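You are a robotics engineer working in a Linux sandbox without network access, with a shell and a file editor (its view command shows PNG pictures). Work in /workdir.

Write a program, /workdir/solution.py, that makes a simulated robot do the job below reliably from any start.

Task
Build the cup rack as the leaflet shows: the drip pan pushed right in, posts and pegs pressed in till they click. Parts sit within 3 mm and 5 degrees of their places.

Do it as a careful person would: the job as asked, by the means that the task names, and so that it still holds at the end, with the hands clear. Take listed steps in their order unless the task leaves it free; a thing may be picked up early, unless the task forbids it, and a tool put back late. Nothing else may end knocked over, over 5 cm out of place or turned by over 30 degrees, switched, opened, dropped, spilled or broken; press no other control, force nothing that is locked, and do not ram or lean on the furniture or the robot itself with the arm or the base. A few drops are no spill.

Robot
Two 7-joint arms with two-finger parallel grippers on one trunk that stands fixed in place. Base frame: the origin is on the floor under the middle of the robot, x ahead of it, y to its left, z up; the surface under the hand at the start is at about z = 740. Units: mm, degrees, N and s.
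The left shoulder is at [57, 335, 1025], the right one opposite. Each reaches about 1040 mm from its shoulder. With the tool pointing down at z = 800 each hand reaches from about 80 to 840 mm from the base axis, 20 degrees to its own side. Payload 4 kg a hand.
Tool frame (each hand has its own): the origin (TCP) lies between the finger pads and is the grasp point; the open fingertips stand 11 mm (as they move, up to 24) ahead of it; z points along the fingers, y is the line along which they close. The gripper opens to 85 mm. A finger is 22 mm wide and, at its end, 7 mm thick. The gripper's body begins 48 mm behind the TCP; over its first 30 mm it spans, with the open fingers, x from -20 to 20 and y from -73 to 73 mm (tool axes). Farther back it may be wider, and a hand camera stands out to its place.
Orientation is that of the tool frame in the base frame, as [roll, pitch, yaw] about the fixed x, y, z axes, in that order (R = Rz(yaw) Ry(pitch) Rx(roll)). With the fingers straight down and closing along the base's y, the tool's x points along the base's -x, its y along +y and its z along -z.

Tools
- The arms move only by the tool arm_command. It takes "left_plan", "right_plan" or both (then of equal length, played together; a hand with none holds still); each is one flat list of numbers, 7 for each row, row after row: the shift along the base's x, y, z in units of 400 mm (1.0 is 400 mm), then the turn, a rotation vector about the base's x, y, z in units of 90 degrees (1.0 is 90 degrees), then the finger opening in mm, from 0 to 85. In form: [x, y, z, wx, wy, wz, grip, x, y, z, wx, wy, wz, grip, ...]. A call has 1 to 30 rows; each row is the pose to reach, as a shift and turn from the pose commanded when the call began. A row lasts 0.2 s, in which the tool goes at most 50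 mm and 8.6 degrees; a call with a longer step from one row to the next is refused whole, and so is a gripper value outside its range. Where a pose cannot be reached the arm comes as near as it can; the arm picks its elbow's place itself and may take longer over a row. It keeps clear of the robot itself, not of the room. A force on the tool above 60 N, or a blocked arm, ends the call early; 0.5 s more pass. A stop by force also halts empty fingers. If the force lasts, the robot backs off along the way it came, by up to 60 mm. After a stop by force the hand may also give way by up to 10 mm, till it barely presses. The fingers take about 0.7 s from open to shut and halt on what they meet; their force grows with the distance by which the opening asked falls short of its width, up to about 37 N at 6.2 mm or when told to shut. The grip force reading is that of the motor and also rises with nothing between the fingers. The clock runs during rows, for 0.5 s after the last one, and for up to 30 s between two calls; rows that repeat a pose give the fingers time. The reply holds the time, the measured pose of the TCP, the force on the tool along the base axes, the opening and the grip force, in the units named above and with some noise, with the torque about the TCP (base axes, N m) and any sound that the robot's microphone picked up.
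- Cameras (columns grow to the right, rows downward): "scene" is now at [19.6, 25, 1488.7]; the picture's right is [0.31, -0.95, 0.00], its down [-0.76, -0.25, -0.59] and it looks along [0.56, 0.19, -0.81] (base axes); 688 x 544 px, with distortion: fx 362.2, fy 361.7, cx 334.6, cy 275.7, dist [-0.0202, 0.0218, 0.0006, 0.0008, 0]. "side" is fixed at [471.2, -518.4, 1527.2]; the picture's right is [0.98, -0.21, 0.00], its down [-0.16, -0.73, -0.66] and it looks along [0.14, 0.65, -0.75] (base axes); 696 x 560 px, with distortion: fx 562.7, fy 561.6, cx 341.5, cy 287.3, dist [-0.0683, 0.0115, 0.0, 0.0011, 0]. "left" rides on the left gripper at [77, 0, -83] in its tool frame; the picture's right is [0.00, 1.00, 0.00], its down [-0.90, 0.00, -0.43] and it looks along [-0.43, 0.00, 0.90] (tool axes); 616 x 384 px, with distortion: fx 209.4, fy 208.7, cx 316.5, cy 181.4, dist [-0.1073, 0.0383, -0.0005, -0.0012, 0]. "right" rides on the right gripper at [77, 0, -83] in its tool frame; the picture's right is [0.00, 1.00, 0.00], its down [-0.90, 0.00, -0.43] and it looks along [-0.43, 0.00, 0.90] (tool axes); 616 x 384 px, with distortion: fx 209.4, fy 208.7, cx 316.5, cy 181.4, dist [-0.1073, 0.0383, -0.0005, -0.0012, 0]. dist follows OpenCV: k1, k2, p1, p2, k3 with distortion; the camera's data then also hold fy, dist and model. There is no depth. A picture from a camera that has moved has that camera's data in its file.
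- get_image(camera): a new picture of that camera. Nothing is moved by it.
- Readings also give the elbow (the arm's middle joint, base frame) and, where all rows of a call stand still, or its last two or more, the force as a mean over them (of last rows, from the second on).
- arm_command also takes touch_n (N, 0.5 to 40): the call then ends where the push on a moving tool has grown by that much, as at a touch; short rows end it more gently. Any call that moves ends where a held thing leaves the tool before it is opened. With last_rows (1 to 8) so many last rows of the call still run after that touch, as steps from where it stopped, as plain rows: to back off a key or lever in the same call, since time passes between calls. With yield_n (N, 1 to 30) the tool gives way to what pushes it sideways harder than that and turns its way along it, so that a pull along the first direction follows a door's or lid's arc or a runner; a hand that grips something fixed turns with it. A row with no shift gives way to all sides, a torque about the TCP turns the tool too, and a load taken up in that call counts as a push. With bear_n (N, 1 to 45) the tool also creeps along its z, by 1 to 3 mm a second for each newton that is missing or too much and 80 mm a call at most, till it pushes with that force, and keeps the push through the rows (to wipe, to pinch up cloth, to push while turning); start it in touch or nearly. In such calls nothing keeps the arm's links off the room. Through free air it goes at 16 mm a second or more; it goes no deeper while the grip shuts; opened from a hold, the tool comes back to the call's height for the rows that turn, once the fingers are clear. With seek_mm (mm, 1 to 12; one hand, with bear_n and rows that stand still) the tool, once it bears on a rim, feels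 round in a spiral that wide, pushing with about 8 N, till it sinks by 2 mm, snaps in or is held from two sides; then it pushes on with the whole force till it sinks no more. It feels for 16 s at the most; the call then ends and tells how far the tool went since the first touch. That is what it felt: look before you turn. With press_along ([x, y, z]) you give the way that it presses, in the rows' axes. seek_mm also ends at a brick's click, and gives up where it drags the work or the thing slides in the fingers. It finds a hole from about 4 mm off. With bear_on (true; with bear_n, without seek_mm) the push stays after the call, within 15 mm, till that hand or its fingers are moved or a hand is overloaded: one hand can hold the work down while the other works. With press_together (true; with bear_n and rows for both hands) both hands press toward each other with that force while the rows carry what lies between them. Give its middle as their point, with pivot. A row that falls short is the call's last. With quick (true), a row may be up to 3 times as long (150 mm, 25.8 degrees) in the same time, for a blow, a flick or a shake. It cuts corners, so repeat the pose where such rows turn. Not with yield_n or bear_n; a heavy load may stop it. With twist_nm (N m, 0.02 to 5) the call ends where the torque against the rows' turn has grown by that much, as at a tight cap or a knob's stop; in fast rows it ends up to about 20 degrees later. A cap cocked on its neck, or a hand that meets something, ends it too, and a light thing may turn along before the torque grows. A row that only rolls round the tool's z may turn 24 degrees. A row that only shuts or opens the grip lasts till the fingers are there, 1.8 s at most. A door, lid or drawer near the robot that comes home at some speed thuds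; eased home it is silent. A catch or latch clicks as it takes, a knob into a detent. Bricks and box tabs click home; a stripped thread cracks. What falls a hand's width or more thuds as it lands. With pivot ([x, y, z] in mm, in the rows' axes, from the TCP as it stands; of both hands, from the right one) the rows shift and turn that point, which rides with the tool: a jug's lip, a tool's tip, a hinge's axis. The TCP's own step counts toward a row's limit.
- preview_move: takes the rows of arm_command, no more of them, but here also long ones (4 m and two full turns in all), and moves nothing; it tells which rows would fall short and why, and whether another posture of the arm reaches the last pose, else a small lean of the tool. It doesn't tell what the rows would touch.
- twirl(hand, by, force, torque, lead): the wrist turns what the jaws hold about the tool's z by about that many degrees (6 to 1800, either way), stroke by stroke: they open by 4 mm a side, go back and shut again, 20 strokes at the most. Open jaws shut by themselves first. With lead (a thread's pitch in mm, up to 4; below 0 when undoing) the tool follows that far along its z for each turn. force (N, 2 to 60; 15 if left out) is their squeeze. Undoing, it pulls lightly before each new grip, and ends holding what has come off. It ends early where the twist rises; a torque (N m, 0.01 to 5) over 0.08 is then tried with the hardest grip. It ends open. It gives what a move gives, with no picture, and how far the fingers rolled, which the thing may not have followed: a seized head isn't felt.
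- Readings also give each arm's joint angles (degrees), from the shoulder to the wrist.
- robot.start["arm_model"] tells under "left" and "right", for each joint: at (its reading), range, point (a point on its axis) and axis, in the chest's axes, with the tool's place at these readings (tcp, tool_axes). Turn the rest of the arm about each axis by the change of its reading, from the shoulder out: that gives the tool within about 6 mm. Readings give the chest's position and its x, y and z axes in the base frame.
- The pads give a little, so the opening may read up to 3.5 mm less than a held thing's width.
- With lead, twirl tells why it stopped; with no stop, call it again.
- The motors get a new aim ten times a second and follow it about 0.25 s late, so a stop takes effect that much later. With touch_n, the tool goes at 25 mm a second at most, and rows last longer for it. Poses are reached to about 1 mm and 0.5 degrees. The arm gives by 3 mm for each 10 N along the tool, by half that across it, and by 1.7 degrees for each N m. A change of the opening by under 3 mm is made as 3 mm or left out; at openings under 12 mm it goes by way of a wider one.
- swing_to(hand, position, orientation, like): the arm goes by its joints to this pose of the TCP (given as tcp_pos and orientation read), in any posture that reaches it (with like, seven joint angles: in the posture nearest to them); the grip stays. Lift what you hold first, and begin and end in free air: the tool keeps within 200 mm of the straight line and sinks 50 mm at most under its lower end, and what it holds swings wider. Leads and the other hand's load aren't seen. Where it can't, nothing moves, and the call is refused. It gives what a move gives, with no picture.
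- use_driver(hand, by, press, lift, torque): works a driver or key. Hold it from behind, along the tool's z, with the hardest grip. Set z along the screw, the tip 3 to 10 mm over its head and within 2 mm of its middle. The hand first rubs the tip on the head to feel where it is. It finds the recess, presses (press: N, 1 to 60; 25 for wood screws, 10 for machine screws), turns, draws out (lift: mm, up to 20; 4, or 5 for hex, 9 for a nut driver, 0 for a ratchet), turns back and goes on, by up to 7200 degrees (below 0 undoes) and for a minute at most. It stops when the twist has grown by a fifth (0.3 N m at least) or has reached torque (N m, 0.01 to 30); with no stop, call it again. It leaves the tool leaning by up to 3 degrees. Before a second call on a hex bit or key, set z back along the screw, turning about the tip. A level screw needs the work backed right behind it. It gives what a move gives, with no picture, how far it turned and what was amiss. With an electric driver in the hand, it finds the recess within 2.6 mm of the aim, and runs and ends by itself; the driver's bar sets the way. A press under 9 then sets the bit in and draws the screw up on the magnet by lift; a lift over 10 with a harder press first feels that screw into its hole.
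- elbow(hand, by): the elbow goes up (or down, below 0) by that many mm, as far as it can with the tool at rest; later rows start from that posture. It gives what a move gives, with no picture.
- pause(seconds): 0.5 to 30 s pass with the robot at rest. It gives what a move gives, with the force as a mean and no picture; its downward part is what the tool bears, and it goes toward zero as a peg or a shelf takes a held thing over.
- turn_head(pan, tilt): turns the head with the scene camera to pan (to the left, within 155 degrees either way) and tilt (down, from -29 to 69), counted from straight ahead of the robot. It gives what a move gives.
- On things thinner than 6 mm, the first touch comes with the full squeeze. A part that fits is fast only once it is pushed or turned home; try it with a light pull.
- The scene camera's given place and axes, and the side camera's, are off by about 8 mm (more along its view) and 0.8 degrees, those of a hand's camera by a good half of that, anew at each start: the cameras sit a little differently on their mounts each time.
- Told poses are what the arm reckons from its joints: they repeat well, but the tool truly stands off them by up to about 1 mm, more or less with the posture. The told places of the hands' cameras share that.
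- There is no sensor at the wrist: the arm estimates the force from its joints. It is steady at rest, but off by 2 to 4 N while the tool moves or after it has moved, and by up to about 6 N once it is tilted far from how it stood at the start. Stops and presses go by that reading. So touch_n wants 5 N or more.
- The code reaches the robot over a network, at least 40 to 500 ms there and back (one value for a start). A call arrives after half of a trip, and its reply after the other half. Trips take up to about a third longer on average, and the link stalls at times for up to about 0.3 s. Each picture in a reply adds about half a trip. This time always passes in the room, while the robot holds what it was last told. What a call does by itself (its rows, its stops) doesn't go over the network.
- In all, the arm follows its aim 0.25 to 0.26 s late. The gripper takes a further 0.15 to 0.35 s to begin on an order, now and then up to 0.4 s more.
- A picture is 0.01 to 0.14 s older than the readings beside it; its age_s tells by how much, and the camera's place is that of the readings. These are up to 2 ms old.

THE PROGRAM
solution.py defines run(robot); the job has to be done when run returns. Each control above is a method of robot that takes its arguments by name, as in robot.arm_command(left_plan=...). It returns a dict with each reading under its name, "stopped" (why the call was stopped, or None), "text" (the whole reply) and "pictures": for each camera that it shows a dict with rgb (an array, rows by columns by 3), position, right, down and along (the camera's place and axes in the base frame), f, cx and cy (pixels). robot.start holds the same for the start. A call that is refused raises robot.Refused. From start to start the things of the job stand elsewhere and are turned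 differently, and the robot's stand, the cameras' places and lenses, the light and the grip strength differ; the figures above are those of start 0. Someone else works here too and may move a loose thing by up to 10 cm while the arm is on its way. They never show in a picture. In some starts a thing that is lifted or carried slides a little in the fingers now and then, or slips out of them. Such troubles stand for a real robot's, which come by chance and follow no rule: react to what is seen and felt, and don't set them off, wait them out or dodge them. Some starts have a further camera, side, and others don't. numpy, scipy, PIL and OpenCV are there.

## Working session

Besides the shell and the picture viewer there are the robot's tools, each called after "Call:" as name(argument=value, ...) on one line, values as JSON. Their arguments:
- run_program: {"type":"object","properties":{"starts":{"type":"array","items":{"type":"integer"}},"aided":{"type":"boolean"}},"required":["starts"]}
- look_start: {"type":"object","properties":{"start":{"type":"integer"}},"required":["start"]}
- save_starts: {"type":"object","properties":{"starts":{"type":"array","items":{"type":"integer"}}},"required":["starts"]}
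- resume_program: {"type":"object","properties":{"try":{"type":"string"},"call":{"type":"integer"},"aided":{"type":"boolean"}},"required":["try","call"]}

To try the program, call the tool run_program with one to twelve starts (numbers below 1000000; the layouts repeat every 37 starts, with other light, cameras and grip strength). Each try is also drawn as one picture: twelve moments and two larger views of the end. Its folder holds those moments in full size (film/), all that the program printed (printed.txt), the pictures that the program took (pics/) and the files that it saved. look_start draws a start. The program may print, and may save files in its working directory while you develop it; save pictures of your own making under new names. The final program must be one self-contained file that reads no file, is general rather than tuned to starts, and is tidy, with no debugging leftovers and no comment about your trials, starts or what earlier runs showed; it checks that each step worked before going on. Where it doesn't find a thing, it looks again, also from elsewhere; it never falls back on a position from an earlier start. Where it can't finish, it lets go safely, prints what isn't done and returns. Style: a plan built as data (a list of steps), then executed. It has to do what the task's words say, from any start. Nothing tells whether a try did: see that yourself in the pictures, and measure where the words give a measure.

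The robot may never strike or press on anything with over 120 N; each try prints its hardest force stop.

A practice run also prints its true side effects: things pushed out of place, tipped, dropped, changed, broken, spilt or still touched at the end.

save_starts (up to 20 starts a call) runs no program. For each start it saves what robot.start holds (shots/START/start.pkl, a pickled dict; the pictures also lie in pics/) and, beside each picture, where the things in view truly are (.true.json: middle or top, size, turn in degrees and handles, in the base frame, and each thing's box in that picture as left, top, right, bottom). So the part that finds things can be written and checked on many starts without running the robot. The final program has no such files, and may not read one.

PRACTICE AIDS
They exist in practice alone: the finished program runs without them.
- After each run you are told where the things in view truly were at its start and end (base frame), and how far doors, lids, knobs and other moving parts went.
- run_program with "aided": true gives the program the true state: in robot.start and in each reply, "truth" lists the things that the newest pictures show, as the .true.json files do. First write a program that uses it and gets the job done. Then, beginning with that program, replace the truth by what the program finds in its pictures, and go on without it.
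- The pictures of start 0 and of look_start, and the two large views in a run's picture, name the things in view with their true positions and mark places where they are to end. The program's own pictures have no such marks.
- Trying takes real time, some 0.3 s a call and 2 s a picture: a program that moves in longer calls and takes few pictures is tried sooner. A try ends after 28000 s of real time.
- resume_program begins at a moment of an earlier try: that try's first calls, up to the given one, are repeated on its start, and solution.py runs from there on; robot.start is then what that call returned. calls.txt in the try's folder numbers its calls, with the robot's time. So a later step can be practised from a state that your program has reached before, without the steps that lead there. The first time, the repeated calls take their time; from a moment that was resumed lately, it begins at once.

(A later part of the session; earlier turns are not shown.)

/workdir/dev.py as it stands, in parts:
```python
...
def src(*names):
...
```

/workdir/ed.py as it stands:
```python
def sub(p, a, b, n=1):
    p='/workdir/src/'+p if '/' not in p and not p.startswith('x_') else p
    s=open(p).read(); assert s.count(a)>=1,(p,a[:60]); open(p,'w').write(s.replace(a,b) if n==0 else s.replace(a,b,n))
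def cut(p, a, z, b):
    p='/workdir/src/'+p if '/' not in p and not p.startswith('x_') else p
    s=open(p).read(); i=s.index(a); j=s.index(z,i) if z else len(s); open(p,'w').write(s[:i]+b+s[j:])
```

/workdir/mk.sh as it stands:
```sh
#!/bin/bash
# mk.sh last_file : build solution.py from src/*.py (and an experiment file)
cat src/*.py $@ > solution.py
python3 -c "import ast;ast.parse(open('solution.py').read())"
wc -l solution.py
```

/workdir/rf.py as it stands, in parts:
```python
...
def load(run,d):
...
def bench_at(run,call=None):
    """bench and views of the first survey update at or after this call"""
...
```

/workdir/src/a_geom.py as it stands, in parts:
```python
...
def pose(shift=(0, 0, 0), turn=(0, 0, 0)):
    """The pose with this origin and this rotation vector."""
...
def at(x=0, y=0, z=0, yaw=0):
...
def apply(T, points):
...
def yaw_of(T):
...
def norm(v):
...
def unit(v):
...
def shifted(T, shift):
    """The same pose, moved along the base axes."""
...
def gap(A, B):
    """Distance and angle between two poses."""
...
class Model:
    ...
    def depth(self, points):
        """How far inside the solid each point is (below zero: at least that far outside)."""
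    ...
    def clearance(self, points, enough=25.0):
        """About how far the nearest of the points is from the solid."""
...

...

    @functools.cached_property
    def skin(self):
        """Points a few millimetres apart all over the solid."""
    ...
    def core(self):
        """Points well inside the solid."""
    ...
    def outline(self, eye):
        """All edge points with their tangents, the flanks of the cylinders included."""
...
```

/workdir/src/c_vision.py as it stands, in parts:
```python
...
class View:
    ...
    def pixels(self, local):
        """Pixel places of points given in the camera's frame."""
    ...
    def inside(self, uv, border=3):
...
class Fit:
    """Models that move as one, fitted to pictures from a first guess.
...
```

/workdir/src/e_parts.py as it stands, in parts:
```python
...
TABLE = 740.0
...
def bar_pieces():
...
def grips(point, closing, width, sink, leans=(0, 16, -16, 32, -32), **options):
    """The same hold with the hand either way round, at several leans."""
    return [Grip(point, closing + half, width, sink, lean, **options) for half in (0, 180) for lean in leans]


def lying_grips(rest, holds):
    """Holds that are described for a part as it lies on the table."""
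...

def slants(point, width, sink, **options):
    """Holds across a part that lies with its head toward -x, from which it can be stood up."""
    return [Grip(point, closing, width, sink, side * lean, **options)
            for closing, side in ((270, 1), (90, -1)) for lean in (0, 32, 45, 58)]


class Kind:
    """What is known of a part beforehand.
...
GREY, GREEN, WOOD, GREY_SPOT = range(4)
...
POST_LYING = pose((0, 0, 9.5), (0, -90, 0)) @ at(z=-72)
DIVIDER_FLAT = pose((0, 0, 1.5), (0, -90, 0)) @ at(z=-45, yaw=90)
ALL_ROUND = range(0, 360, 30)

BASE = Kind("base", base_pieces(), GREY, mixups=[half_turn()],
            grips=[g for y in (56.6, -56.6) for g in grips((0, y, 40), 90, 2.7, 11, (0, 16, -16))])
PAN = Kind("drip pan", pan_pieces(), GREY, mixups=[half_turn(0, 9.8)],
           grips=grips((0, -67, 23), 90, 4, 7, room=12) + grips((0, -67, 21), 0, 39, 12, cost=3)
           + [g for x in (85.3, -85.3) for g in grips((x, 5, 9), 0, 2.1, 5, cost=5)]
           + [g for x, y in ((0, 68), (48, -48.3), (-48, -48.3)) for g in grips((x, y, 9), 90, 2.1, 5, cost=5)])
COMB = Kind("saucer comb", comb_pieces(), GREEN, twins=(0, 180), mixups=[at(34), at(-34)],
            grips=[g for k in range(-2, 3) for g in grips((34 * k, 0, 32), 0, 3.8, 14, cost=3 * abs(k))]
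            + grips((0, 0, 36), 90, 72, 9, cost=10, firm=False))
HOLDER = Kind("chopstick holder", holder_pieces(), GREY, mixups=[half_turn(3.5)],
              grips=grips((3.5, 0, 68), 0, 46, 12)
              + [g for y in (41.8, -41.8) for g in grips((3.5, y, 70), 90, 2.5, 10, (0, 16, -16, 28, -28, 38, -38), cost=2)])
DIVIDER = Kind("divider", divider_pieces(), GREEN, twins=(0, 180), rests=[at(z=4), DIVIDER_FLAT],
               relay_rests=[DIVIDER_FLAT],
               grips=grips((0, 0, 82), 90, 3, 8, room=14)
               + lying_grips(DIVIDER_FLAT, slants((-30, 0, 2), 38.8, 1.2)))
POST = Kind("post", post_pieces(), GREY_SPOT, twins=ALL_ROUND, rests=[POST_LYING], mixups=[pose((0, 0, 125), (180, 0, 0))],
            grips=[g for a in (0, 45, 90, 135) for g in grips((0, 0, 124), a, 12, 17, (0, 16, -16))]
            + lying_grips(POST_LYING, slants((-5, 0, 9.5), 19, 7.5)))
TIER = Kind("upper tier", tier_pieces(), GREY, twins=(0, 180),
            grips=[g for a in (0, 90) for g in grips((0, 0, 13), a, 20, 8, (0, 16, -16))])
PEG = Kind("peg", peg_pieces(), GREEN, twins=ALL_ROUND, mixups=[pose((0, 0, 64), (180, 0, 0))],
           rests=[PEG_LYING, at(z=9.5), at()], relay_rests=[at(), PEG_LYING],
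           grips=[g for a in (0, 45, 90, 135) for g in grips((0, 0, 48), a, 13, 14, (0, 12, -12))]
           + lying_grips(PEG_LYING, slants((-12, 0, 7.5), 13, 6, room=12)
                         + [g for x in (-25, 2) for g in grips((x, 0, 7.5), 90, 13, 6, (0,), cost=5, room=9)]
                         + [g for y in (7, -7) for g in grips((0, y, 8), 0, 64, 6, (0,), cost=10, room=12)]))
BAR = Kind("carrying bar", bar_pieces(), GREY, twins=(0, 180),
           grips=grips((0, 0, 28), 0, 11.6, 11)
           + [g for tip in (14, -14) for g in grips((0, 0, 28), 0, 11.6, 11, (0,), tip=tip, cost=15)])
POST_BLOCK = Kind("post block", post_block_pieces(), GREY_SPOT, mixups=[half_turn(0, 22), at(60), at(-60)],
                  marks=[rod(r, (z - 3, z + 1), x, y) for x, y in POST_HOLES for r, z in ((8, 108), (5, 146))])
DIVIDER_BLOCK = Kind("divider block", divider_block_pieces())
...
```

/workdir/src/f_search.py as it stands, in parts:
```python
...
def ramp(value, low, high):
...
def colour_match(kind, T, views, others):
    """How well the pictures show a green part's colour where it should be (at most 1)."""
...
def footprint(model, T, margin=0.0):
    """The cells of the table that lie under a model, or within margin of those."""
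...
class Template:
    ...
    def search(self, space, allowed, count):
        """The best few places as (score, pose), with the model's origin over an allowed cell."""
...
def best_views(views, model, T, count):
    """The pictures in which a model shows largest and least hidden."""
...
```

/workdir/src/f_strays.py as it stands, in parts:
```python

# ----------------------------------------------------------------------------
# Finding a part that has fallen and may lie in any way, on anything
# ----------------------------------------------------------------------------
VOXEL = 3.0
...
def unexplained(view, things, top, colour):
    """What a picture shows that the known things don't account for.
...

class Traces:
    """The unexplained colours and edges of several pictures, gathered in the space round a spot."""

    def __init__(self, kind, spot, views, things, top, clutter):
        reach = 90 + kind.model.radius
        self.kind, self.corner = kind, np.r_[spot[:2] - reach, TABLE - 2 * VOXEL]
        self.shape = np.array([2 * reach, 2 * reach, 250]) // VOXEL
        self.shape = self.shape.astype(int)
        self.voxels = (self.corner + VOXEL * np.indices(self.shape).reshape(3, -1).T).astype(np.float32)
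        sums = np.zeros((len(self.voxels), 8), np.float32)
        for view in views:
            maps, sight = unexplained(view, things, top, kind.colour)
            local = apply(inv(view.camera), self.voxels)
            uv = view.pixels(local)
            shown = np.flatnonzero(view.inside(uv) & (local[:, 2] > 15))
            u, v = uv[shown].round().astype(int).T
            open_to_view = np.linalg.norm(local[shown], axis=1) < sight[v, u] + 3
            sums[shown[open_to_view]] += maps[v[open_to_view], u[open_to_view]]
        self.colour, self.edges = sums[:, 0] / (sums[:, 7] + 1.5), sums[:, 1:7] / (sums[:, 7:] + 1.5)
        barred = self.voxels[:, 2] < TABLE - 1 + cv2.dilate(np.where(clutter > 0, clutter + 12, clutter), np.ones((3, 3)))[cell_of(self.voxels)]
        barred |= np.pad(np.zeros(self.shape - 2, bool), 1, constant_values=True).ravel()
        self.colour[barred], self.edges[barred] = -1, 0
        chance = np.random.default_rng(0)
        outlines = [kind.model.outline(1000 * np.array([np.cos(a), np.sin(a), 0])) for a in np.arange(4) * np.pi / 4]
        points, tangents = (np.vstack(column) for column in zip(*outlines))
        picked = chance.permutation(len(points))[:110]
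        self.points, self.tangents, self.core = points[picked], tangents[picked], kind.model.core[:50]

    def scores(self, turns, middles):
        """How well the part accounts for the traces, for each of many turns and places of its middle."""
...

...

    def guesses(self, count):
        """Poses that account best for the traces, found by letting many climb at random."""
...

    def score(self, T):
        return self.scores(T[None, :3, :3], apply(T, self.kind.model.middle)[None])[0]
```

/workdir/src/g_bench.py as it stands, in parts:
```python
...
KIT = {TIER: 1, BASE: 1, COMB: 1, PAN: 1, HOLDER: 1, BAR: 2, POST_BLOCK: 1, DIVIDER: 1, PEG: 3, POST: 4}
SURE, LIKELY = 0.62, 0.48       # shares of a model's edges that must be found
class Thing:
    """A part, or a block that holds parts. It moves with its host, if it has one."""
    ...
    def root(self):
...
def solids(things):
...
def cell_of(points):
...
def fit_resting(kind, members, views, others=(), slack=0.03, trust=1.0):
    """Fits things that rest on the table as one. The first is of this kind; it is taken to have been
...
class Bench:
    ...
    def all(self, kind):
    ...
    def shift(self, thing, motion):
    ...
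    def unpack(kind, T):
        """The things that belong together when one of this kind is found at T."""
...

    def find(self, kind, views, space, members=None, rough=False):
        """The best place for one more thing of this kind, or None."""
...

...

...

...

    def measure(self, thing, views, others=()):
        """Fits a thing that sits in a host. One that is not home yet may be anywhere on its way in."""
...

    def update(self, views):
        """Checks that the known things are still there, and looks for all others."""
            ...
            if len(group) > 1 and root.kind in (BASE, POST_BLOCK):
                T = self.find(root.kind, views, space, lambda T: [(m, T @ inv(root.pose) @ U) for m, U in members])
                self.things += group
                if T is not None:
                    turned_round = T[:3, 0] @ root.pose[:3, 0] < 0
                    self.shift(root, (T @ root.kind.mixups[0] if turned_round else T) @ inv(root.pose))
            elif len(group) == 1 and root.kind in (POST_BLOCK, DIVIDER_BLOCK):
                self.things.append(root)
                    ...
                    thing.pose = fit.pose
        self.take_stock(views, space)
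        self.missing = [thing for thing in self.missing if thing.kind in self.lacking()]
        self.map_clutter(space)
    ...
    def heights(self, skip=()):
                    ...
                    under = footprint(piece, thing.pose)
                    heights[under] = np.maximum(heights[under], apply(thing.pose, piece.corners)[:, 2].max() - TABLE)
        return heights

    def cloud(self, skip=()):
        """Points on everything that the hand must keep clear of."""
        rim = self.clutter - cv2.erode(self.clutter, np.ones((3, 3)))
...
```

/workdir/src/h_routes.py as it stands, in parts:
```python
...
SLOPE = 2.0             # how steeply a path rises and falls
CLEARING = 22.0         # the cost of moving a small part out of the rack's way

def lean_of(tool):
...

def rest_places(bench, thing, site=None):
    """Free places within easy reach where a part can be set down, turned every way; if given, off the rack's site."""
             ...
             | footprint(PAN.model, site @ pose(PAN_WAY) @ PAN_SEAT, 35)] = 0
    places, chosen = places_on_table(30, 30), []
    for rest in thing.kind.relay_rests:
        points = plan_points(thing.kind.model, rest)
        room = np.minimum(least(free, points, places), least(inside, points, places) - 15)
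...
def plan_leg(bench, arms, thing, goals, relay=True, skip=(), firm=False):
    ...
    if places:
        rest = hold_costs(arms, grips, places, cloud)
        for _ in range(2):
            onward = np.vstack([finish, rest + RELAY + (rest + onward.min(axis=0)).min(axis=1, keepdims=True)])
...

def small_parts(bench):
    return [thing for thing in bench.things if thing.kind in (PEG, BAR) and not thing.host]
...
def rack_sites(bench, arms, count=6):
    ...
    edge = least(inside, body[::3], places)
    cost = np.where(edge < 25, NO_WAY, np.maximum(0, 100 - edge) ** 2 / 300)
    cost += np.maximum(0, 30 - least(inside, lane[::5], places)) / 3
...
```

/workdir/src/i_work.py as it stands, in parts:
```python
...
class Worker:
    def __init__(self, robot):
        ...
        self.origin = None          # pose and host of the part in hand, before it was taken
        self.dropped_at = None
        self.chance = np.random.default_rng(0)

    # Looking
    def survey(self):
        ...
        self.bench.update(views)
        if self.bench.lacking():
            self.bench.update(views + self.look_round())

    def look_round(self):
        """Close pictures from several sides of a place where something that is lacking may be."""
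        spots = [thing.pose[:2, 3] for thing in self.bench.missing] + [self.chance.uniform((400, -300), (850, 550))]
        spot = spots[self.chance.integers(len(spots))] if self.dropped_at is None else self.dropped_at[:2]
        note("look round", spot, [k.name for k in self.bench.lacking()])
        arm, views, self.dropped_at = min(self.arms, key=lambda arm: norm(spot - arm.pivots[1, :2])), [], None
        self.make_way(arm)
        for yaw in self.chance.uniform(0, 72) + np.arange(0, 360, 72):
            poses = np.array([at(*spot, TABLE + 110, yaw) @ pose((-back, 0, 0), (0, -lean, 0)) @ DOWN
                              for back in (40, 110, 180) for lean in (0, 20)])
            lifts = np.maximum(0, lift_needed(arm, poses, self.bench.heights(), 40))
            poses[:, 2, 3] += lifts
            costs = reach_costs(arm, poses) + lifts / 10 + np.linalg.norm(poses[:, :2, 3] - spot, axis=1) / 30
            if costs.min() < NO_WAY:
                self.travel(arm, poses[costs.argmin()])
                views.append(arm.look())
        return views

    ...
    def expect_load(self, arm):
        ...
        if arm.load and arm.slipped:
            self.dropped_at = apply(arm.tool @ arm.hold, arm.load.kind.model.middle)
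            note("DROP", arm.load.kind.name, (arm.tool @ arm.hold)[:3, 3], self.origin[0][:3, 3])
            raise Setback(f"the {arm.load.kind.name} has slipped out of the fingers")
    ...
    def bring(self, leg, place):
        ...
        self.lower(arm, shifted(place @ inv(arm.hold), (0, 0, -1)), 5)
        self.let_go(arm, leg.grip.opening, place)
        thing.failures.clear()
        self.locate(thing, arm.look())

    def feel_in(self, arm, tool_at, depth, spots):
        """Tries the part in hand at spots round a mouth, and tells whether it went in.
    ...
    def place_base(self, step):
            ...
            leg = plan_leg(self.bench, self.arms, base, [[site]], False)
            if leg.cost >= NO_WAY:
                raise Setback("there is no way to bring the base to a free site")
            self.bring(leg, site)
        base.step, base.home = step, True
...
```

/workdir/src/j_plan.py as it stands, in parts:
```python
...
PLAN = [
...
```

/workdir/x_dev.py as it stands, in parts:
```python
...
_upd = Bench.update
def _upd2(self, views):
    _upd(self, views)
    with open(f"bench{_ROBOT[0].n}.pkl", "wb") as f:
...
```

View /workdir/v/a.png

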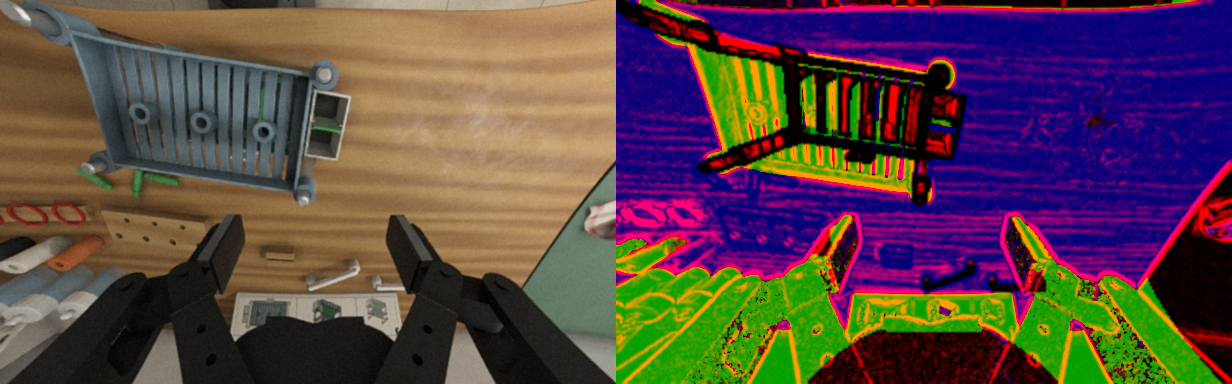

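```bash
cd /workdir && python3 - <<'E'
from ed import *
# --- strays
cut('f_strays.py','class Traces:','    def scores(self','''class Traces:
    """The unexplained colours and edges of several pictures, gathered in the space round a spot."""

    def __init__(self, kind, spot, views, things, top, clutter):
        reach = 100 + kind.model.radius
        self.kind, self.corner = kind, np.r_[spot[:2] - reach, TABLE - 2 * VOXEL]
        self.shape = (np.array([2 * reach, 2 * reach, 260]) / VOXEL).astype(int)
        self.voxels = (self.corner + VOXEL * np.indices(self.shape).reshape(3, -1).T).astype(np.float32)
        sums = np.zeros((len(self.voxels), 8), np.float32)
        for view in views:
            maps, sight = unexplained(view, things, top, kind.colour)
            local = apply(inv(view.camera), self.voxels)
            uv = view.pixels(local)
            shown = np.flatnonzero(view.inside(uv) & (local[:, 2] > 15))
            u, v = uv[shown].round().astype(int).T
            in_front = np.linalg.norm(local[shown], axis=1) < sight[v, u] + 3
            sums[shown[in_front]] += maps[v[in_front], u[in_front]]
        self.colour, self.edges = sums[:, 0] / (sums[:, 7] + 1.5), sums[:, 1:7] / (sums[:, 7:] + 1.5)
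        floor = TABLE - 1 + cv2.dilate(np.where(clutter > 0, clutter + 12, clutter), np.ones((3, 3)))
        barred = self.voxels[:, 2] < floor[cell_of(self.voxels)]
        barred |= np.pad(np.zeros(self.shape - 2, bool), 1, constant_values=True).ravel()
        self.colour[barred], self.edges[barred] = -1, 0
        outlines = [kind.model.outline(1000 * at(yaw=a)[:3, 0]) for a in (0, 45, 90, 135)]
        points, tangents = (np.vstack(column) for column in zip(*outlines))
        picked = CHANCE.permutation(len(points))[:110]
        self.points, self.tangents, self.core = points[picked], tangents[picked], kind.model.core[:50]

''')
cut('f_strays.py','    def guesses(self','    def score(self','''    def climb(self, turns, middles, count):
        """Lets the best of many guesses climb at random. Gives the best poses that differ."""
        model, scores = self.kind.model, self.scores(turns, middles)
        for stride, climbers in zip(np.geomspace(9, 1, 24), np.geomspace(600, 100, 24).astype(int)):
            best = np.argsort(-scores)[:climbers].repeat(16)
            strides = stride * CHANCE.uniform(0.2, 1, (len(best), 1)) * CHANCE.normal(size=(len(best), 6))
            strides[::16] = 0
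            turns = Rotation.from_rotvec(strides[:, :3] * 1.5 / model.radius).as_matrix() @ turns[best]
            middles = middles[best] + strides[:, 3:]
            scores = self.scores(turns, middles)
            best = scores.reshape(-1, 16).argmax(axis=1) + 16 * np.arange(climbers)
            turns, middles, scores = turns[best], middles[best], scores[best]
        poses = []
        for k in np.argsort(-scores):
            T = pose(middles[k] - turns[k] @ model.middle)
            T[:3, :3] = turns[k]
            if len(poses) < count and all(np.dot(gap(T @ twin, U), (1, 0.5)) > 14
                                          for twin in self.kind.twins for U in poses):
                poses.append(T)
        return poses

    def guesses(self, last, tries=30000):
        """Poses that account for the traces: the part has fallen straight from its last pose, or has tumbled."""
        model = self.kind.model
        strays = CHANCE.uniform(0, 1, (tries, 1)) * CHANCE.normal(size=(tries, 6))
        middles = apply(last, model.middle) + 30 * strays[:, 3:]
        middles[:, 2] = CHANCE.uniform(TABLE, middles[:, 2].clip(TABLE))
        poses = self.climb(Rotation.from_rotvec(0.25 * strays[:, :3]).as_matrix() @ last[:3, :3], middles, 5)
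        promise = np.maximum(0, self.colour + 2 * np.linalg.norm(self.edges, axis=1)).astype(float) ** 4 + 1e-9
        turns = Rotation.random(tries, CHANCE).as_matrix()
        offsets = turns @ CHANCE.choice(self.core - model.middle, tries)[..., None]
        return poses + self.climb(turns, CHANCE.choice(self.voxels, tries, p=promise / promise.sum()) - offsets[..., 0], 9)

''')
open('src/f_strays.py','a').write('''

def fit_stray(kind, last, spot, views, things, top, clutter):
    """The best fit for a part that lies somehow near a spot, or None."""
    others, best = solids(things), None
    traces = Traces(kind, spot, best_views(views, HOLDER.model, at(*spot, TABLE + 20), 10), things, top, clutter)
    for guess in traces.guesses(last):
        for T in [guess] + [guess @ mixup for mixup in kind.mixups]:
            seen = best_views(views, kind.model, T, 5)
            if not seen:
                continue
            fit = Fit([(kind.model, T)], seen, T @ pose(kind.model.middle), [4, 4, 4, 5, 5, 5], (5, 4, 3, 2, 2), others)
            fit.score *= colour_match(kind, fit.pose, seen, others) * ramp(traces.score(fit.pose), 0, 0.25)
            skin = apply(fit.pose, kind.model.skin)
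            room = min([skin[:, 2].min() - TABLE] + [model.clearance(apply(inv(U), skin)) for model, U in others])
            if abs(room) < 4 and (best is None or fit.score > best.score):
                best = fit
    note("stray", kind.name, best and best.score, best and traces.score(best.pose), best and apply(best.pose, kind.model.middle), best and best.pose[2, :3])
    return best
''')
sub('a_geom.py','''# ----------------------------------------------------------------------------
# Poses''','''CHANCE = np.random.default_rng(0)

# ----------------------------------------------------------------------------
# Poses''')
# --- bench
cut('g_bench.py','    def find(self','    def measure(self','''    def find(self, kind, views, space, members=None, rough=False, depth=14):
        """The best fit for one more thing of this kind that rests on the table, or None."""
        allowed = self.top.copy()
        for thing in self.things:
            if thing.kind not in (POST_BLOCK, DIVIDER_BLOCK):
                allowed &= ~footprint(thing.kind.model, thing.pose)
        members = members or (lambda T: solids(self.unpack(kind, T)))

        def tried(T, trust):
            seen = best_views(views, kind.model, T, 1 if rough else 4)
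            return seen and fit_resting(kind, members(T), seen, self.near(T[:3, 3]), 6 if rough else 0.03, trust)

        guesses = [guess for template in kind.templates for guess in template.search(space, allowed, depth)]
        best = None
        for _, T in sorted(guesses, key=lambda guess: -guess[0]):
            fit = tried(T, 1)
            if fit and fit.score > 0.36:
                fit = tried(fit.pose, 0)
            if fit and fit.score > (best.score if best else LIKELY):
                best = fit
                if best.score > SURE:
                    break
        return best

    def lacking(self):
        return [kind for kind, count in KIT.items() if len(self.all(kind)) < count]

    def take_stock(self, views, space, wanted=KIT, rough=False, spot=None):
        """Looks for the kit's things that are not known yet; harder, if the pictures are close ones of a spot."""
        for kind in wanted:
            lost = [thing for thing in self.missing if thing.kind is kind]
            while kind in self.lacking():
                fit = self.find(kind, views, space, rough=rough, depth=14 if spot is None else 70)
                found = fit and self.unpack(kind, fit.pose)
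                if lost and not (fit and fit.score > SURE + 0.06):
                    if spot is None:
                        break
                    near = [thing for thing in self.things if norm(thing.pose[:2, 3] - spot) < 420]
                    stray = fit_stray(kind, lost[-1].pose, spot, views, near, self.top, self.clutter)
                    if stray and stray.score > (fit.score + 0.04 if fit else LIKELY):
                        found = [Thing(kind, kind.upright(stray.pose))]
                if not found:
                    break
                self.things += found
                note("found", kind.name, fit and fit.score, found[0].pose[:3, 3], yaw_of(found[0].pose), found[0].pose[2, :3])

''')
sub('g_bench.py','def update(self, views):','def update(self, views, spot=None):')
sub('g_bench.py','''                T = self.find(root.kind, views, space, lambda T: [(m, T @ inv(root.pose) @ U) for m, U in members])
                self.things += group
                if T is not None:
                    turned_round = T[:3, 0] @ root.pose[:3, 0] < 0
                    self.shift(root, (T @ root.kind.mixups[0] if turned_round else T) @ inv(root.pose))
''','''                fit = self.find(root.kind, views, space, lambda T: [(m, T @ inv(root.pose) @ U) for m, U in members])
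                self.things += group
                if fit:
                    turned_round = fit.pose[:3, 0] @ root.pose[:3, 0] < 0
                    self.shift(root, (fit.pose @ root.kind.mixups[0] if turned_round else fit.pose) @ inv(root.pose))
''')
sub('g_bench.py','''        self.take_stock(views, space)
''','''        self.take_stock(views, space, spot=spot)
''')
sub('g_bench.py','''                    heights[under] = np.maximum(heights[under], apply(thing.pose, piece.corners)[:, 2].max() - TABLE)
''','''                    heights[under] = np.maximum(heights[under], apply(thing.pose, piece.corners)[:, 2].max() - TABLE)
        for thing in self.missing:      # it may lie on top of whatever is there
            around = footprint(thing.kind.model, thing.pose, 60)
            heights[around] = heights[around].max(initial=0) + min(60, thing.kind.model.high[2])
''')
# --- parts
sub('e_parts.py','''    @functools.cached_property
    def grips(self):''','''    def upright(self, T):
        """Of the poses that look the same as T, the one that the grips are made for."""
        if len(self.twins) > 2:
            return T @ at(yaw=np.degrees(np.arctan2(T[2, 1], T[2, 0])))
        if self is DIVIDER:
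            T = T @ pose((0, 0, 90), (180, 0, 0)) if T[2, 2] < 0 else T
            return T @ at(yaw=180) if T[2, 1] > 0 else T
        return T

    @functools.cached_property
    def grips(self):''')
sub('e_parts.py','''def slants(point, width, sink, **options):''','''def slants(point, width, sink, leans=(-45, -22, 0, 32, 45, 58), **options):''')
sub('e_parts.py','for lean in (0, 32, 45, 58)]','for lean in leans]')
sub('e_parts.py','''ALL_ROUND =''','''BAR_LYING = pose((0, 0, 11.5), (0, -90, 0)) @ at(z=-17)
ALL_ROUND =''')
sub('e_parts.py','''grips((3.5, y, 70), 90, 2.5, 10, (0, 16, -16, 28, -28, 38, -38), cost=2)])''','''grips((3.5, y, 70), 90, 2.5, 10, (0, 16, -16, 28, -28, 38, -38), cost=2)]
              + [g for y in (41.8, -41.8) for x in (10, -3)
                 for g in grips((x, y, 75), 90, 2.5, 11, (46, -46, 56, -56), cost=2, firm=False)]
              + [g for y in (28, -28) for g in grips((3.5, y, 69), 0, 46, 14, (45, -45, 58, -58), cost=2, firm=False)])''')
sub('e_parts.py','''lying_grips(POST_LYING, slants((-5, 0, 9.5), 19, 7.5)))''','''lying_grips(POST_LYING, slants((-5, 0, 9.5), 19, 7.5) + slants((30, 0, 9.5), 19, 7.5, (-22, 0), cost=5)
                          + slants((-50, 0, 9.5), 12.2, 7, (0, 32), cost=10)))''')
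sub('e_parts.py','''grips=[g for a in (0, 90) for g in grips((0, 0, 13), a, 20, 8, (0, 16, -16))])''','''grips=[g for a in (0, 90) for g in grips((0, 0, 13), a, 20, 8, (0, 16, -16, 30, -30))]
            + [g for point, closing in (((0, 56.5, 17), 90), ((0, -56.5, 17), 90), ((97.4, 0, 17), 0), ((-97.4, 0, 17), 0))
               for g in grips(point, closing, 2.8, 10, (0, 30, -30), cost=10, firm=False)])''')
sub('e_parts.py','''BAR = Kind("carrying bar", bar_pieces(), GREY, twins=(0, 180),
''','''BAR = Kind("carrying bar", bar_pieces(), GREY, twins=(0, 180), relay_rests=[at(), at(z=8)],
''')
sub('e_parts.py','''tip=tip, cost=15)])''','''tip=tip, cost=15)]
           + [g for twin in (at(), at(yaw=180)) for y in (58, -58) for g in lying_grips(
               BAR_LYING @ twin, slants((11.5, y, 11.5), 23, 8, (26,)) + slants((10, y, 11.5), 23, 8, (0,)))])''')
# --- routes
sub('h_routes.py','''        rest = hold_costs(arms, grips, places, cloud)
''','''        rest = hold_costs(arms, grips, places, cloud) + [[height_over_table(thing, place)] for place in places]
''')
sub('h_routes.py','''def rest_places(''','''def height_over_table(thing, T):
    return apply(T, thing.kind.model.corners)[:, 2].min() - TABLE


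def rest_places(''')
sub('h_routes.py','np.maximum(0, 100 - edge) ** 2 / 300)','np.maximum(0, 100 - edge) ** 2 / 160)')
sub('h_routes.py','''def small_parts(bench):''','''def plan_nudge(bench, arms, thing):
    """A stroke of the shut fingers that shoves a hemmed-in part to where it can be gripped, or None."""
    model, loose = thing.kind.model, [thing] + [t for t in bench.all(thing.kind) if not t.host]
    every, others, fixed = (cloud[np.linalg.norm(cloud[:, :2] - thing.pose[:2, 3], axis=1) < 300]
                            for cloud in (bench.cloud(skip) for skip in ((), [thing], loose)))
    skin = apply(thing.pose, model.skin)
    best, least_cost = None, hold_costs(arms, thing.kind.grips, [thing.pose], others).min() - 100
    for angle in CHANCE.uniform(0, 15) + np.arange(0, 360, 15):
        way = at(yaw=angle)[:3, 0]
        places = [shifted(thing.pose, share * NUDGE * way) for share in (0, 0.3, 0.6, 1)]
        rooms = [model.clearance(apply(inv(T), fixed)) for T in places]
        after = hold_costs(arms, thing.kind.grips, places[-1:], others).min() + CHANCE.uniform(0, 40)
        if min(rooms) < min(0, rooms[0]) - 2.5 or after > least_cost:
            continue
        for point in CHANCE.choice(skin, 40):
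            ahead = skin[np.linalg.norm(np.cross(skin - point, way)[:, 2:], axis=1) < 6]
            point = point + way * ((ahead - point) @ way).min()
            tip = max(TABLE + 3, ahead[:, 2].min() + 2)
            touch = at(*point[:2], tip + tip_reach(0), angle + 90 * CHANCE.integers(4)) @ DOWN
            stroke = np.array([shifted(touch, by * way) for by in (-18, 0, NUDGE - 9)])
            room = room_cost(stroke[0], 0, every) + max(room_cost(T, 0, fixed) for T in stroke)
            for arm in arms:
                cost = after + room / 3 + reach_costs(arm, stroke).max() if room < 400 else NO_WAY
                if cost < least_cost:
                    best, least_cost = (arm, stroke[0], stroke[-1]), cost
    return best


def small_parts(bench):''')
sub('h_routes.py','''CLEARING =''','''CRAMPED = 250.0         # the cost above which a part is better shoved clear first
NUDGE = 40.0            # how far it is then shoved
CLEARING =''')
# --- work
sub('i_work.py','''        self.dropped_at = None
        self.chance = np.random.default_rng(0)
''','''        self.searches = 0           # how often in a row something was not found
''')
cut('i_work.py','''        if self.bench.lacking():
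            self.bench.update''','''            poses = np.array([at(*spot''','''        if self.bench.lacking():
            spot = self.likely_spot()
            self.bench.update(views + self.look_round(spot), spot)
        self.searches = self.searches + 1 if self.bench.lacking() else 0

    def likely_spot(self):
        """Where to look for something that is lacking: where it was last, later farther and farther off."""
        if not self.bench.missing:
            return CHANCE.uniform((400, -300), (850, 550))
        lost = self.bench.missing[-1 - self.searches % len(self.bench.missing)]
        spot = apply(lost.pose, lost.kind.model.middle)[:2] + min(120, 40 * self.searches) * unit(CHANCE.normal(size=2))
        return spot.clip((250, -450), (950, 700))

    def look_round(self, spot):
        """Close pictures of a spot from several sides."""
        note("look round", spot, [k.name for k in self.bench.lacking()])
        arm, views = min(self.arms, key=lambda arm: norm(spot - arm.pivots[1, :2])), []
        self.make_way(arm)
        for yaw in CHANCE.uniform(0, 72) + np.arange(0, 360, 72):
''')
sub('i_work.py','''            self.dropped_at = apply(arm.tool @ arm.hold, arm.load.kind.model.middle)
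''','')
sub('i_work.py','''        self.let_go(arm, leg.grip.opening, place)
        thing.failures.clear()''','''        self.let_go(arm, leg.grip.opening, shifted(place, (0, 0, -height_over_table(thing, place))))
        thing.failures.clear()''')
sub('i_work.py','''    def feel_in(self''','''    def nudge(self, thing):
        """Shoves a hemmed-in part clear, if that promises to help."""
        stroke = not thing.host and plan_nudge(self.bench, self.arms, thing)
        if stroke:
            arm, start, end = stroke
            note("nudge", start[:3, 3], end[:3, 3])
            self.make_way(arm)
            arm.grip = 0
            self.travel(arm, start @ HOVER)
            self.locate(thing, arm.look())
            if self.lower(arm, start) < 3:
                self.lower(arm, end, 12)
            arm.move(arm.tool @ HOVER, step=15)
            raise Setback(f"the {thing.kind.name} had to be shoved clear")

    def feel_in(self''')
sub('i_work.py','''            if leg.cost >= NO_WAY:
                break
            if leg.place''','''            if leg.cost > CRAMPED:
                self.nudge(leg.thing)
            if leg.cost >= NO_WAY:
                break
            if leg.place''')
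sub('x_dev.py','def _upd2(self, views):\n    _upd(self, views)','def _upd2(self, views, *a):\n    _upd(self, views, *a)')
E
cat > t22.py <<'E'
"""t22.py RUN call KIND x y z : fit_stray and plan from there"""
import rf, time
from rf import *
G=src('a_geom','b_hand','c_vision','d_arm','e_parts','f_search','f_strays','g_bench','h_routes'); G['note']=lambda *a: print('  ',*[np.round(v,2) if isinstance(v,(float,np.ndarray,np.floating)) else v for v in a]) if a[0] in ('stray','found') else None
rf.__dict__.update(G); rf.G=G; globals().update(G)
if __name__=='__main__':
    print({k.name:len(k.grips) for k in KIT})
    a=sys.argv[1:]
    for run,call,kind,x,y,z in zip(*[a[k::6] for k in range(6)]):
        kind=G[kind]; spot=np.array([float(x),float(y)]); b,views=rf.bench_at(run,int(call)); t0=time.time()
        base=b.all(BASE)[0]; print(run,kind.name,[k.name for k in b.lacking()])
        f=fit_stray(kind,at(*spot,float(z),yaw_of(base.pose)),spot,views,[t for t in b.things if norm(t.pose[:2,3]-spot)<420],b.top,b.clutter.astype(np.float32)); print('   t',round(time.time()-t0,1))
E
grep -n "def src" -A8 dev.py; python3 t22.py 017_start20 468 TIER 335 119 926 013_start36 296 POST 621 12 780 013_start6 171 HOLDER 892 -204 760 013_start0 402 PEG 449 154 920 013_start0 402 BAR 449 154 920 013_start0 402 POST 449 154 920 013_start0 402 HOLDER 600 -100 760 013_start36 296 BAR 621 12 780
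```

```text
3:def src(*names):
4-    g = {}
5-    for n in names: exec(compile(open(f'/workdir/src/{n}.py').read(), n, 'exec'), g)
6-    return g
7-def loadpic(f):
8-    f = f[:-4] if f.endswith('.png') else f
9-    c = json.load(open(f+'.json'))
10-    for k in ('position','right','down','along','dist'): c[k]=np.array(c[k],float)
11-    c['rgb']=cv2.imread(f+'.png')[:,:,::-1].copy()
{'upper tier': 44, 'base': 8, 'saucer comb': 60, 'drip pan': 70, 'chopstick holder': 54, 'carrying bar': 30, 'post block': 0, 'divider': 22, 'peg': 44, 'post': 44}
017_start20 upper tier ['upper tier']
   stray upper tier None None None None
   t 6.5
013_start36 post ['post']
   stray post 0.61 0.79 [694.09  29.02 761.51] [-0.95 -0.24 -0.2 ]
   t 8.0
013_start6 chopstick holder ['chopstick holder']
   stray chopstick holder 0.72 0.76 [ 937.5  -306.32  783.83] [-0.02 -1.   -0.  ]
   t 7.4
013_start0 peg ['peg']
   stray peg 0.73 0.91 [434.53 176.62 909.19] [0.82 0.56 0.11]
   t 6.5
013_start0 carrying bar ['peg']
   stray carrying bar 0.44 0.23 [356.99 101.23 879.75] [ 0.07 -0.02  1.  ]
   t 7.4
013_start0 post ['peg']
   stray post 0.34 0.21 [411.85 152.54 925.81] [-0.37 -0.9   0.23]
   t 7.7
013_start0 chopstick holder ['peg']
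   stray chopstick holder None None None None
   t 7.0
013_start36 carrying bar ['post']
   stray carrying bar None None None None
   t 5.8
```

```bash
cd /workdir && python3 - <<'E'
from ed import *
cut('f_strays.py','            skin = apply(fit.pose','                best = fit','''            skin = apply(fit.pose, kind.model.skin)
            depths = np.max([TABLE - skin[:, 2]] + [model.depth(apply(inv(U), skin)) for model, U in others], axis=0)
            if depths.max() > -4 and (depths > 2.5).mean() < 0.25 and (best is None or fit.score > best.score):
''')
sub('f_strays.py','ramp(traces.score(fit.pose), 0, 0.25)','ramp(traces.score(fit.pose), 0.05, 0.35)')
E
python3 t22.py 017_start20 468 TIER 335 119 926 013_start0 402 BAR 449 154 920; cat > t23.py <<'E'
from t12 import *
import t18
def show(leg): return (round(leg.cost),leg.arm.name,leg.grip.pose[:3,3].round().tolist(),round(lean_of(leg.thing.pose@leg.grip.pose)),leg.goal,None if leg.place is None else (leg.place[:3,3].round().tolist(),leg.place[2,:3].round(1).tolist(),round(lean_of(leg.place@leg.grip.pose))))
def play(run,call,kind,T,host_seat=None):
    k=int(run.split('start')[1])%37; w=W(k); b,vs=t18.real_bench(run,call); w.bench=b
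    step=[s for s in PLAN if s.kind is kind][-1]
    for t in b.all(kind):
        if t.host and t.host.kind is step.host: t.step=PLAN[0]
    b.things=[t for t in b.things if t.kind is not kind or t.step]; th=Thing(kind,T); b.things.append(th); print(kind.name)
    for _ in range(4):
        t0=time.time(); leg,host,seats=w.plan(step); print('  ',show(leg),round(time.time()-t0,1))
        if leg.place is None or leg.cost>=NO_WAY: break
        th.pose=shifted(leg.place,(0,0,-height_over_table(th,leg.place)))
def lay(kind,turn,x,y,yaw):
    T=at(x,y,0,yaw)@pose(turn=turn); return shifted(T,(0,0,TABLE-apply(T,kind.model.corners)[:,2].min()))
if __name__=='__main__':
    for turn in ((90,0,0),(0,90,0),(0,-82,0)): play('013_start6',138,HOLDER,lay(HOLDER,turn,700,-100,40))
    play('013_start6',138,HOLDER,lay(HOLDER,(90,0,0),900,-306,-40))
    for turn in ((0,90,0),(0,-90,0)): play('013_start0',402,BAR,lay(BAR,turn,600,300,20))
    w=W(14); b,vs=t18.real_bench('017_start14',310)
    for th in b.all(PEG):
        if not th.host:
            t0=time.time(); s=plan_nudge(b,w.arms,th); print(th.pose[:3,3].round(),th.pose[:3,2].round(1),s and (s[0].name,s[1][:3,3].round(),s[2][:3,3].round(),round(yaw_of(s[1]))),round(time.time()-t0,1))
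E
head -24 t12.py | cut -c1-200
```

```text
{'upper tier': 44, 'base': 8, 'saucer comb': 60, 'drip pan': 70, 'chopstick holder': 54, 'carrying bar': 30, 'post block': 0, 'divider': 22, 'peg': 44, 'post': 44}
017_start20 upper tier ['upper tier']
   stray upper tier 0.81 0.44 [334.4  120.57 893.22] [0. 0. 1.]
   t 6.0
013_start0 carrying bar ['peg']
   stray carrying bar 0.22 0.19 [374.95 103.24 882.09] [0.07 0.17 0.98]
   t 7.1
from off import *
G=src('a_geom','b_hand','c_vision','d_arm','e_parts','f_search','g_bench','h_routes','i_work','j_plan'); 
import off; off.__dict__.update(G); globals().update(G)
off.NAMES={'cup rack base':BASE,'upper tier':TIER,'drip pan':PAN,'chopstick holder':HOLDER,'saucer comb':COMB,'carrying bar':BAR}
off.KINDS={k.name:k for k in (BASE,PAN,COMB,HOLDER,DIVIDER,POST,TIER,PEG,BAR,POST_BLOCK,DIVIDER_BLOCK)}
G['note']=lambda *a:None
class W(Worker):
    def __init__(s,k,paths=False): s.arms=arms_of(k); s.bench=bench_of(k); s.out=[]; s.paths=[] if paths else None
    def go(s,arm,goal):
        if s.paths is not None:
            t=time.time(); P=np.array(plan_path(arm,goal,s.bench)[0]); s.paths.append((arm.load and arm.load.kind.name,P,s.bench.heights([arm.load]),time.time()-t,arm.postures(P)[1].min(), arm.load an
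        arm.tool=goal; arm.joints=arm.postures([goal])[0][0]
    def pick(s,leg):
        arm,thing,grip=leg.arm,leg.thing,leg.grip
        for o in s.arms:
            if o is not arm: o.tool=at(440,o.side*620,1040,o.side*90)@DOWN; o.joints=o.postures([o.tool])[0][0]
        arm.grip=arm.opening=grip.opening; s.go(arm,thing.pose@grip.pose@HOVER); arm.opening=grip.width; arm.grip=0
        arm.tool=shifted(thing.pose@grip.pose,(0,0,36 if thing.host else 22))
        arm.load,arm.hold=thing,grip.hold; thing.host=None; s.out.append(f'{thing.kind.name.split()[-1][:4]}:{arm.name[0]}{lean_of(thing.pose@grip.pose):.0f}')
    def bring(s,leg,place):
        s.pick(leg); s.go(leg.arm,shifted(place@inv(leg.arm.hold),(0,0,16))); leg.thing.pose=place; s.out[-1]+='>'; leg.arm.load=None; leg.arm.tool=shifted(leg.arm.tool,(0,0,44))
    def fit_in(s,leg,step,host,seat):
        t=leg.thing; again=t.step is step
        if not again: s.pick(leg); s.go(leg.arm,shifted(host.pose@pose(step.way)@seat@inv(leg.arm.hold),(0,0,25))); leg.arm.load=None
```

```bash
cd /workdir && sed -i "s/'f_search','g_bench','h_routes','i_work'/'f_search','f_strays','g_bench','h_routes','i_work'/" t12.py && python3 t23.py
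```

```text
chopstick holder
   (1000, 'left', [4.0, 0.0, 78.0], 90, np.int64(0), None) 1.4
chopstick holder
   (1000, 'left', [4.0, 0.0, 78.0], 90, np.int64(0), None) 1.4
chopstick holder
   (1002, 'left', [4.0, 42.0, 84.0], 82, np.int64(0), None) 1.4
chopstick holder
   (63, 'right', [3.0, 39.0, 76.0], 32, None, ([320.0, -170.0, 740.0], [0.0, 0.0, 1.0], 58)) 1.9
   (0, 'left', [4.0, 0.0, 78.0], 0, np.int64(0), None) 0.4Traceback (most recent call last):
  File "/workdir/t23.py", line 19, in <module>
    for turn in ((0,90,0),(0,-90,0)): play('013_start0',402,BAR,lay(BAR,turn,600,300,20))
                                      ~~~~^^^^^^^^^^^^^^^^^^^^^^^^^^^^^^^^^^^^^^^^^^^^^^^
  File "/workdir/t23.py", line 5, in play
    k=int(run.split('start')[1])%37; w=W(k); b,vs=t18.real_bench(run,call); w.bench=b
                                       ~^^^
  File "/workdir/t12.py", line 8, in __init__
    def __init__(s,k,paths=False): s.arms=arms_of(k); s.bench=bench_of(k); s.out=[]; s.paths=[] if paths else None
                                                              ~~~~~~~~^^^
  File "/workdir/off.py", line 16, in bench_of
    b.clutter=leaning_sheets(b.clutter,b.top)
              ^^^^^^^^^^^^^^
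NameError: name 'leaning_sheets' is not defined
```

```bash
cd /workdir && sed -i '/leaning_sheets/d' off.py && python3 - <<'E'
s=open('t23.py').read()
s=s.replace("lay(HOLDER,turn,700,-100,40))","lay(HOLDER,turn,700,400,40))")
open('t23.py','w').write(s)
E
python3 t23.py
```

```text
chopstick holder
   (1000, 'left', [4.0, 0.0, 78.0], 90, np.int64(0), None) 1.5
chopstick holder
   (1000, 'left', [4.0, 0.0, 78.0], 90, np.int64(0), None) 1.4
chopstick holder
   (29, 'left', [12.0, -42.0, 87.0], 54, np.int64(0), None) 0.4
chopstick holder
   (63, 'right', [3.0, 39.0, 76.0], 32, None, ([320.0, -170.0, 740.0], [0.0, 0.0, 1.0], 58)) 1.9
   (0, 'left', [4.0, 0.0, 78.0], 0, np.int64(0), None) 0.4
carrying bar
   (79, 'left', [-19.0, 58.0, 15.0], 26, None, ([650.0, 70.0, 748.0], [0.0, 0.0, 1.0], 64)) 1.8
   (0, 'left', [0.0, 0.0, 41.0], 0, np.int64(0), None) 0.4
carrying bar
   (1000, 'left', [-0.0, 4.0, 44.0], 90, np.int64(1), None) 1.4
[507. -74. 750.] [-0.4 -0.9 -0.1] ('right', array([519., -60., 771.]), array([481., -91., 771.]), 130) 2.1
[ 461. -170.  750.] [ 0.1  1.  -0.1] ('right', array([472., -87., 767.]), array([ 453., -133.,  767.]), 157) 2.0
```

```bash
cd /workdir && cat > t24.py <<'E'
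from t23 import *
w=W(6); b,vs=t18.real_bench('013_start6',138); b.things=[t for t in b.things if t.kind in (BASE,COMB,PAN)]; cloud=b.cloud()
for kind,turns in ((HOLDER,((90,0,0),(-90,0,0),(0,90,0),(0,-82,0))),(BAR,((0,90,0),(0,-90,0))),(POST,((0,-90,0),)),(DIVIDER,((-90,0,0),))):
  for turn in turns:
    print(kind.name,turn,[[int(hold_costs(w.arms,kind.grips,[lay(kind,turn,x,y,yaw)],cloud).min()) for yaw in range(0,360,60)] for x,y in ((600,400),(750,-100))])
E
python3 t24.py; python3 - <<'E'
import sys; sys.path.insert(0,'/workdir')
import os; os.chdir('/workdir')
from t23 import *
b,vs=t18.real_bench('013_start6',138); print([(t.kind.name[:5],t.pose[:2,3].round().tolist()) for t in b.things if norm(t.pose[:2,3]-[700,400])<220])
E
```

```text
chopstick holder (90, 0, 0) [[4, 1000, 1000, 4, 6, 4], [4, 1000, 1000, 8, 4, 17]]
chopstick holder (-90, 0, 0) [[4, 5, 4, 4, 1000, 1000], [9, 4, 14, 4, 1000, 1000]]
chopstick holder (0, 90, 0) [[1000, 1000, 8, 23, 8, 1000], [1000, 1000, 8, 8, 8, 1000]]
chopstick holder (0, -82, 0) [[1000, 5, 9, 1000, 1000, 5], [5, 5, 1000, 1000, 1000, 5]]
carrying bar (0, 90, 0) [[0, 0, 0, 0, 0, 0], [13, 0, 0, 1, 0, 0]]
carrying bar (0, -90, 0) [[0, 0, 0, 0, 0, 0], [1, 0, 0, 13, 0, 0]]
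post (0, -90, 0) [[0, 0, 0, 0, 0, 0], [0, 0, 7, 1, 6, 2]]
divider (-90, 0, 0) [[0, 0, 0, 0, 0, 0], [3, 0, 0, 3, 0, 20]]
[('upper', [538.0, 436.0]), ('carry', [686.0, 203.0])]
```

```bash
cd /workdir && python3 - <<'E'
from ed import *
sub('e_parts.py','''(45, -45, 58, -58), cost=2, firm=False)])''','''(45, -45, 58, -58), cost=2, firm=False)]
              + [g for yaw, top in ((0, 23), (90, 43), (180, 23), (270, 43)) for g in lying_grips(
                  pose(turn=(0, -90, 0)) @ at(yaw=yaw) @ at(-3.5, 0, -40), grips((0, 0, top - 5), 0, 80, 7, (0, 20, -20), cost=10))])''')
cut('h_routes.py','''    places, chosen = places_on_table(30, 30), []''','''        points = plan_points(thing''','''    places, chosen, rests = places_on_table(30, 30), [], list(thing.kind.relay_rests)
    if not thing.host and all(rest[2, :3] @ thing.pose[2, :3] < 0.9 for rest in rests):
        middle = apply(thing.pose, thing.kind.model.middle)
        rests.append(shifted(thing.pose, -np.r_[middle[:2], TABLE + height_over_table(thing, thing.pose)]))
    for rest in rests:
''')
E
python3 t24.py | head -4; python3 t23.py 2>&1 | head -12; cat x_drop.py | tail -3
```

```text
chopstick holder (90, 0, 0) [[4, 10, 10, 4, 6, 4], [4, 10, 69, 8, 4, 10]]
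chopstick holder (-90, 0, 0) [[4, 5, 4, 4, 10, 10], [9, 4, 10, 4, 10, 113]]
chopstick holder (0, 90, 0) [[10, 10, 8, 10, 8, 10], [1000, 10, 8, 8, 8, 10]]
chopstick holder (0, -82, 0) [[10, 5, 9, 10, 10, 5], [5, 5, 10, 10, 10, 5]]
chopstick holder
   (76, 'left', [3.0, 44.0, 40.0], 0, None, ([294.0, -139.0, 783.0], [0.0, 1.0, 0.0], 0)) 2.8
   (16, 'right', [4.0, 8.0, 80.0], 58, np.int64(0), None) 0.4
chopstick holder
   (90, 'left', [-21.0, -0.0, 40.0], 0, None, ([366.0, -298.0, 766.0], [-1.0, 0.0, 0.0], 0)) 2.2
   (30, 'left', [-5.0, -42.0, 87.0], 62, np.int64(0), None) 0.5
chopstick holder
   (29, 'left', [12.0, -42.0, 87.0], 54, np.int64(0), None) 0.4
chopstick holder
   (63, 'right', [3.0, 39.0, 76.0], 32, None, ([320.0, -170.0, 740.0], [0.0, 0.0, 1.0], 58)) 2.9
   (0, 'left', [4.0, 0.0, 78.0], 0, np.int64(0), None) 0.4
carrying bar
    return _follow(paths, **options)
SEED, MOST, TRIES = 0, 6, 3
RATE = {BASE: .1, PAN: .15, COMB: .3, HOLDER: .35, DIVIDER: .4, POST: .2, TIER: .4, PEG: .2, BAR: .4}
```

```bash
cd /workdir && sed -i 's/^SEED, MOST, TRIES = .*/SEED, MOST, TRIES = 0, 7, 6/' x_drop.py && ./mk.sh x_dev.py x_drop.py
```

```text
2249 solution.py
```

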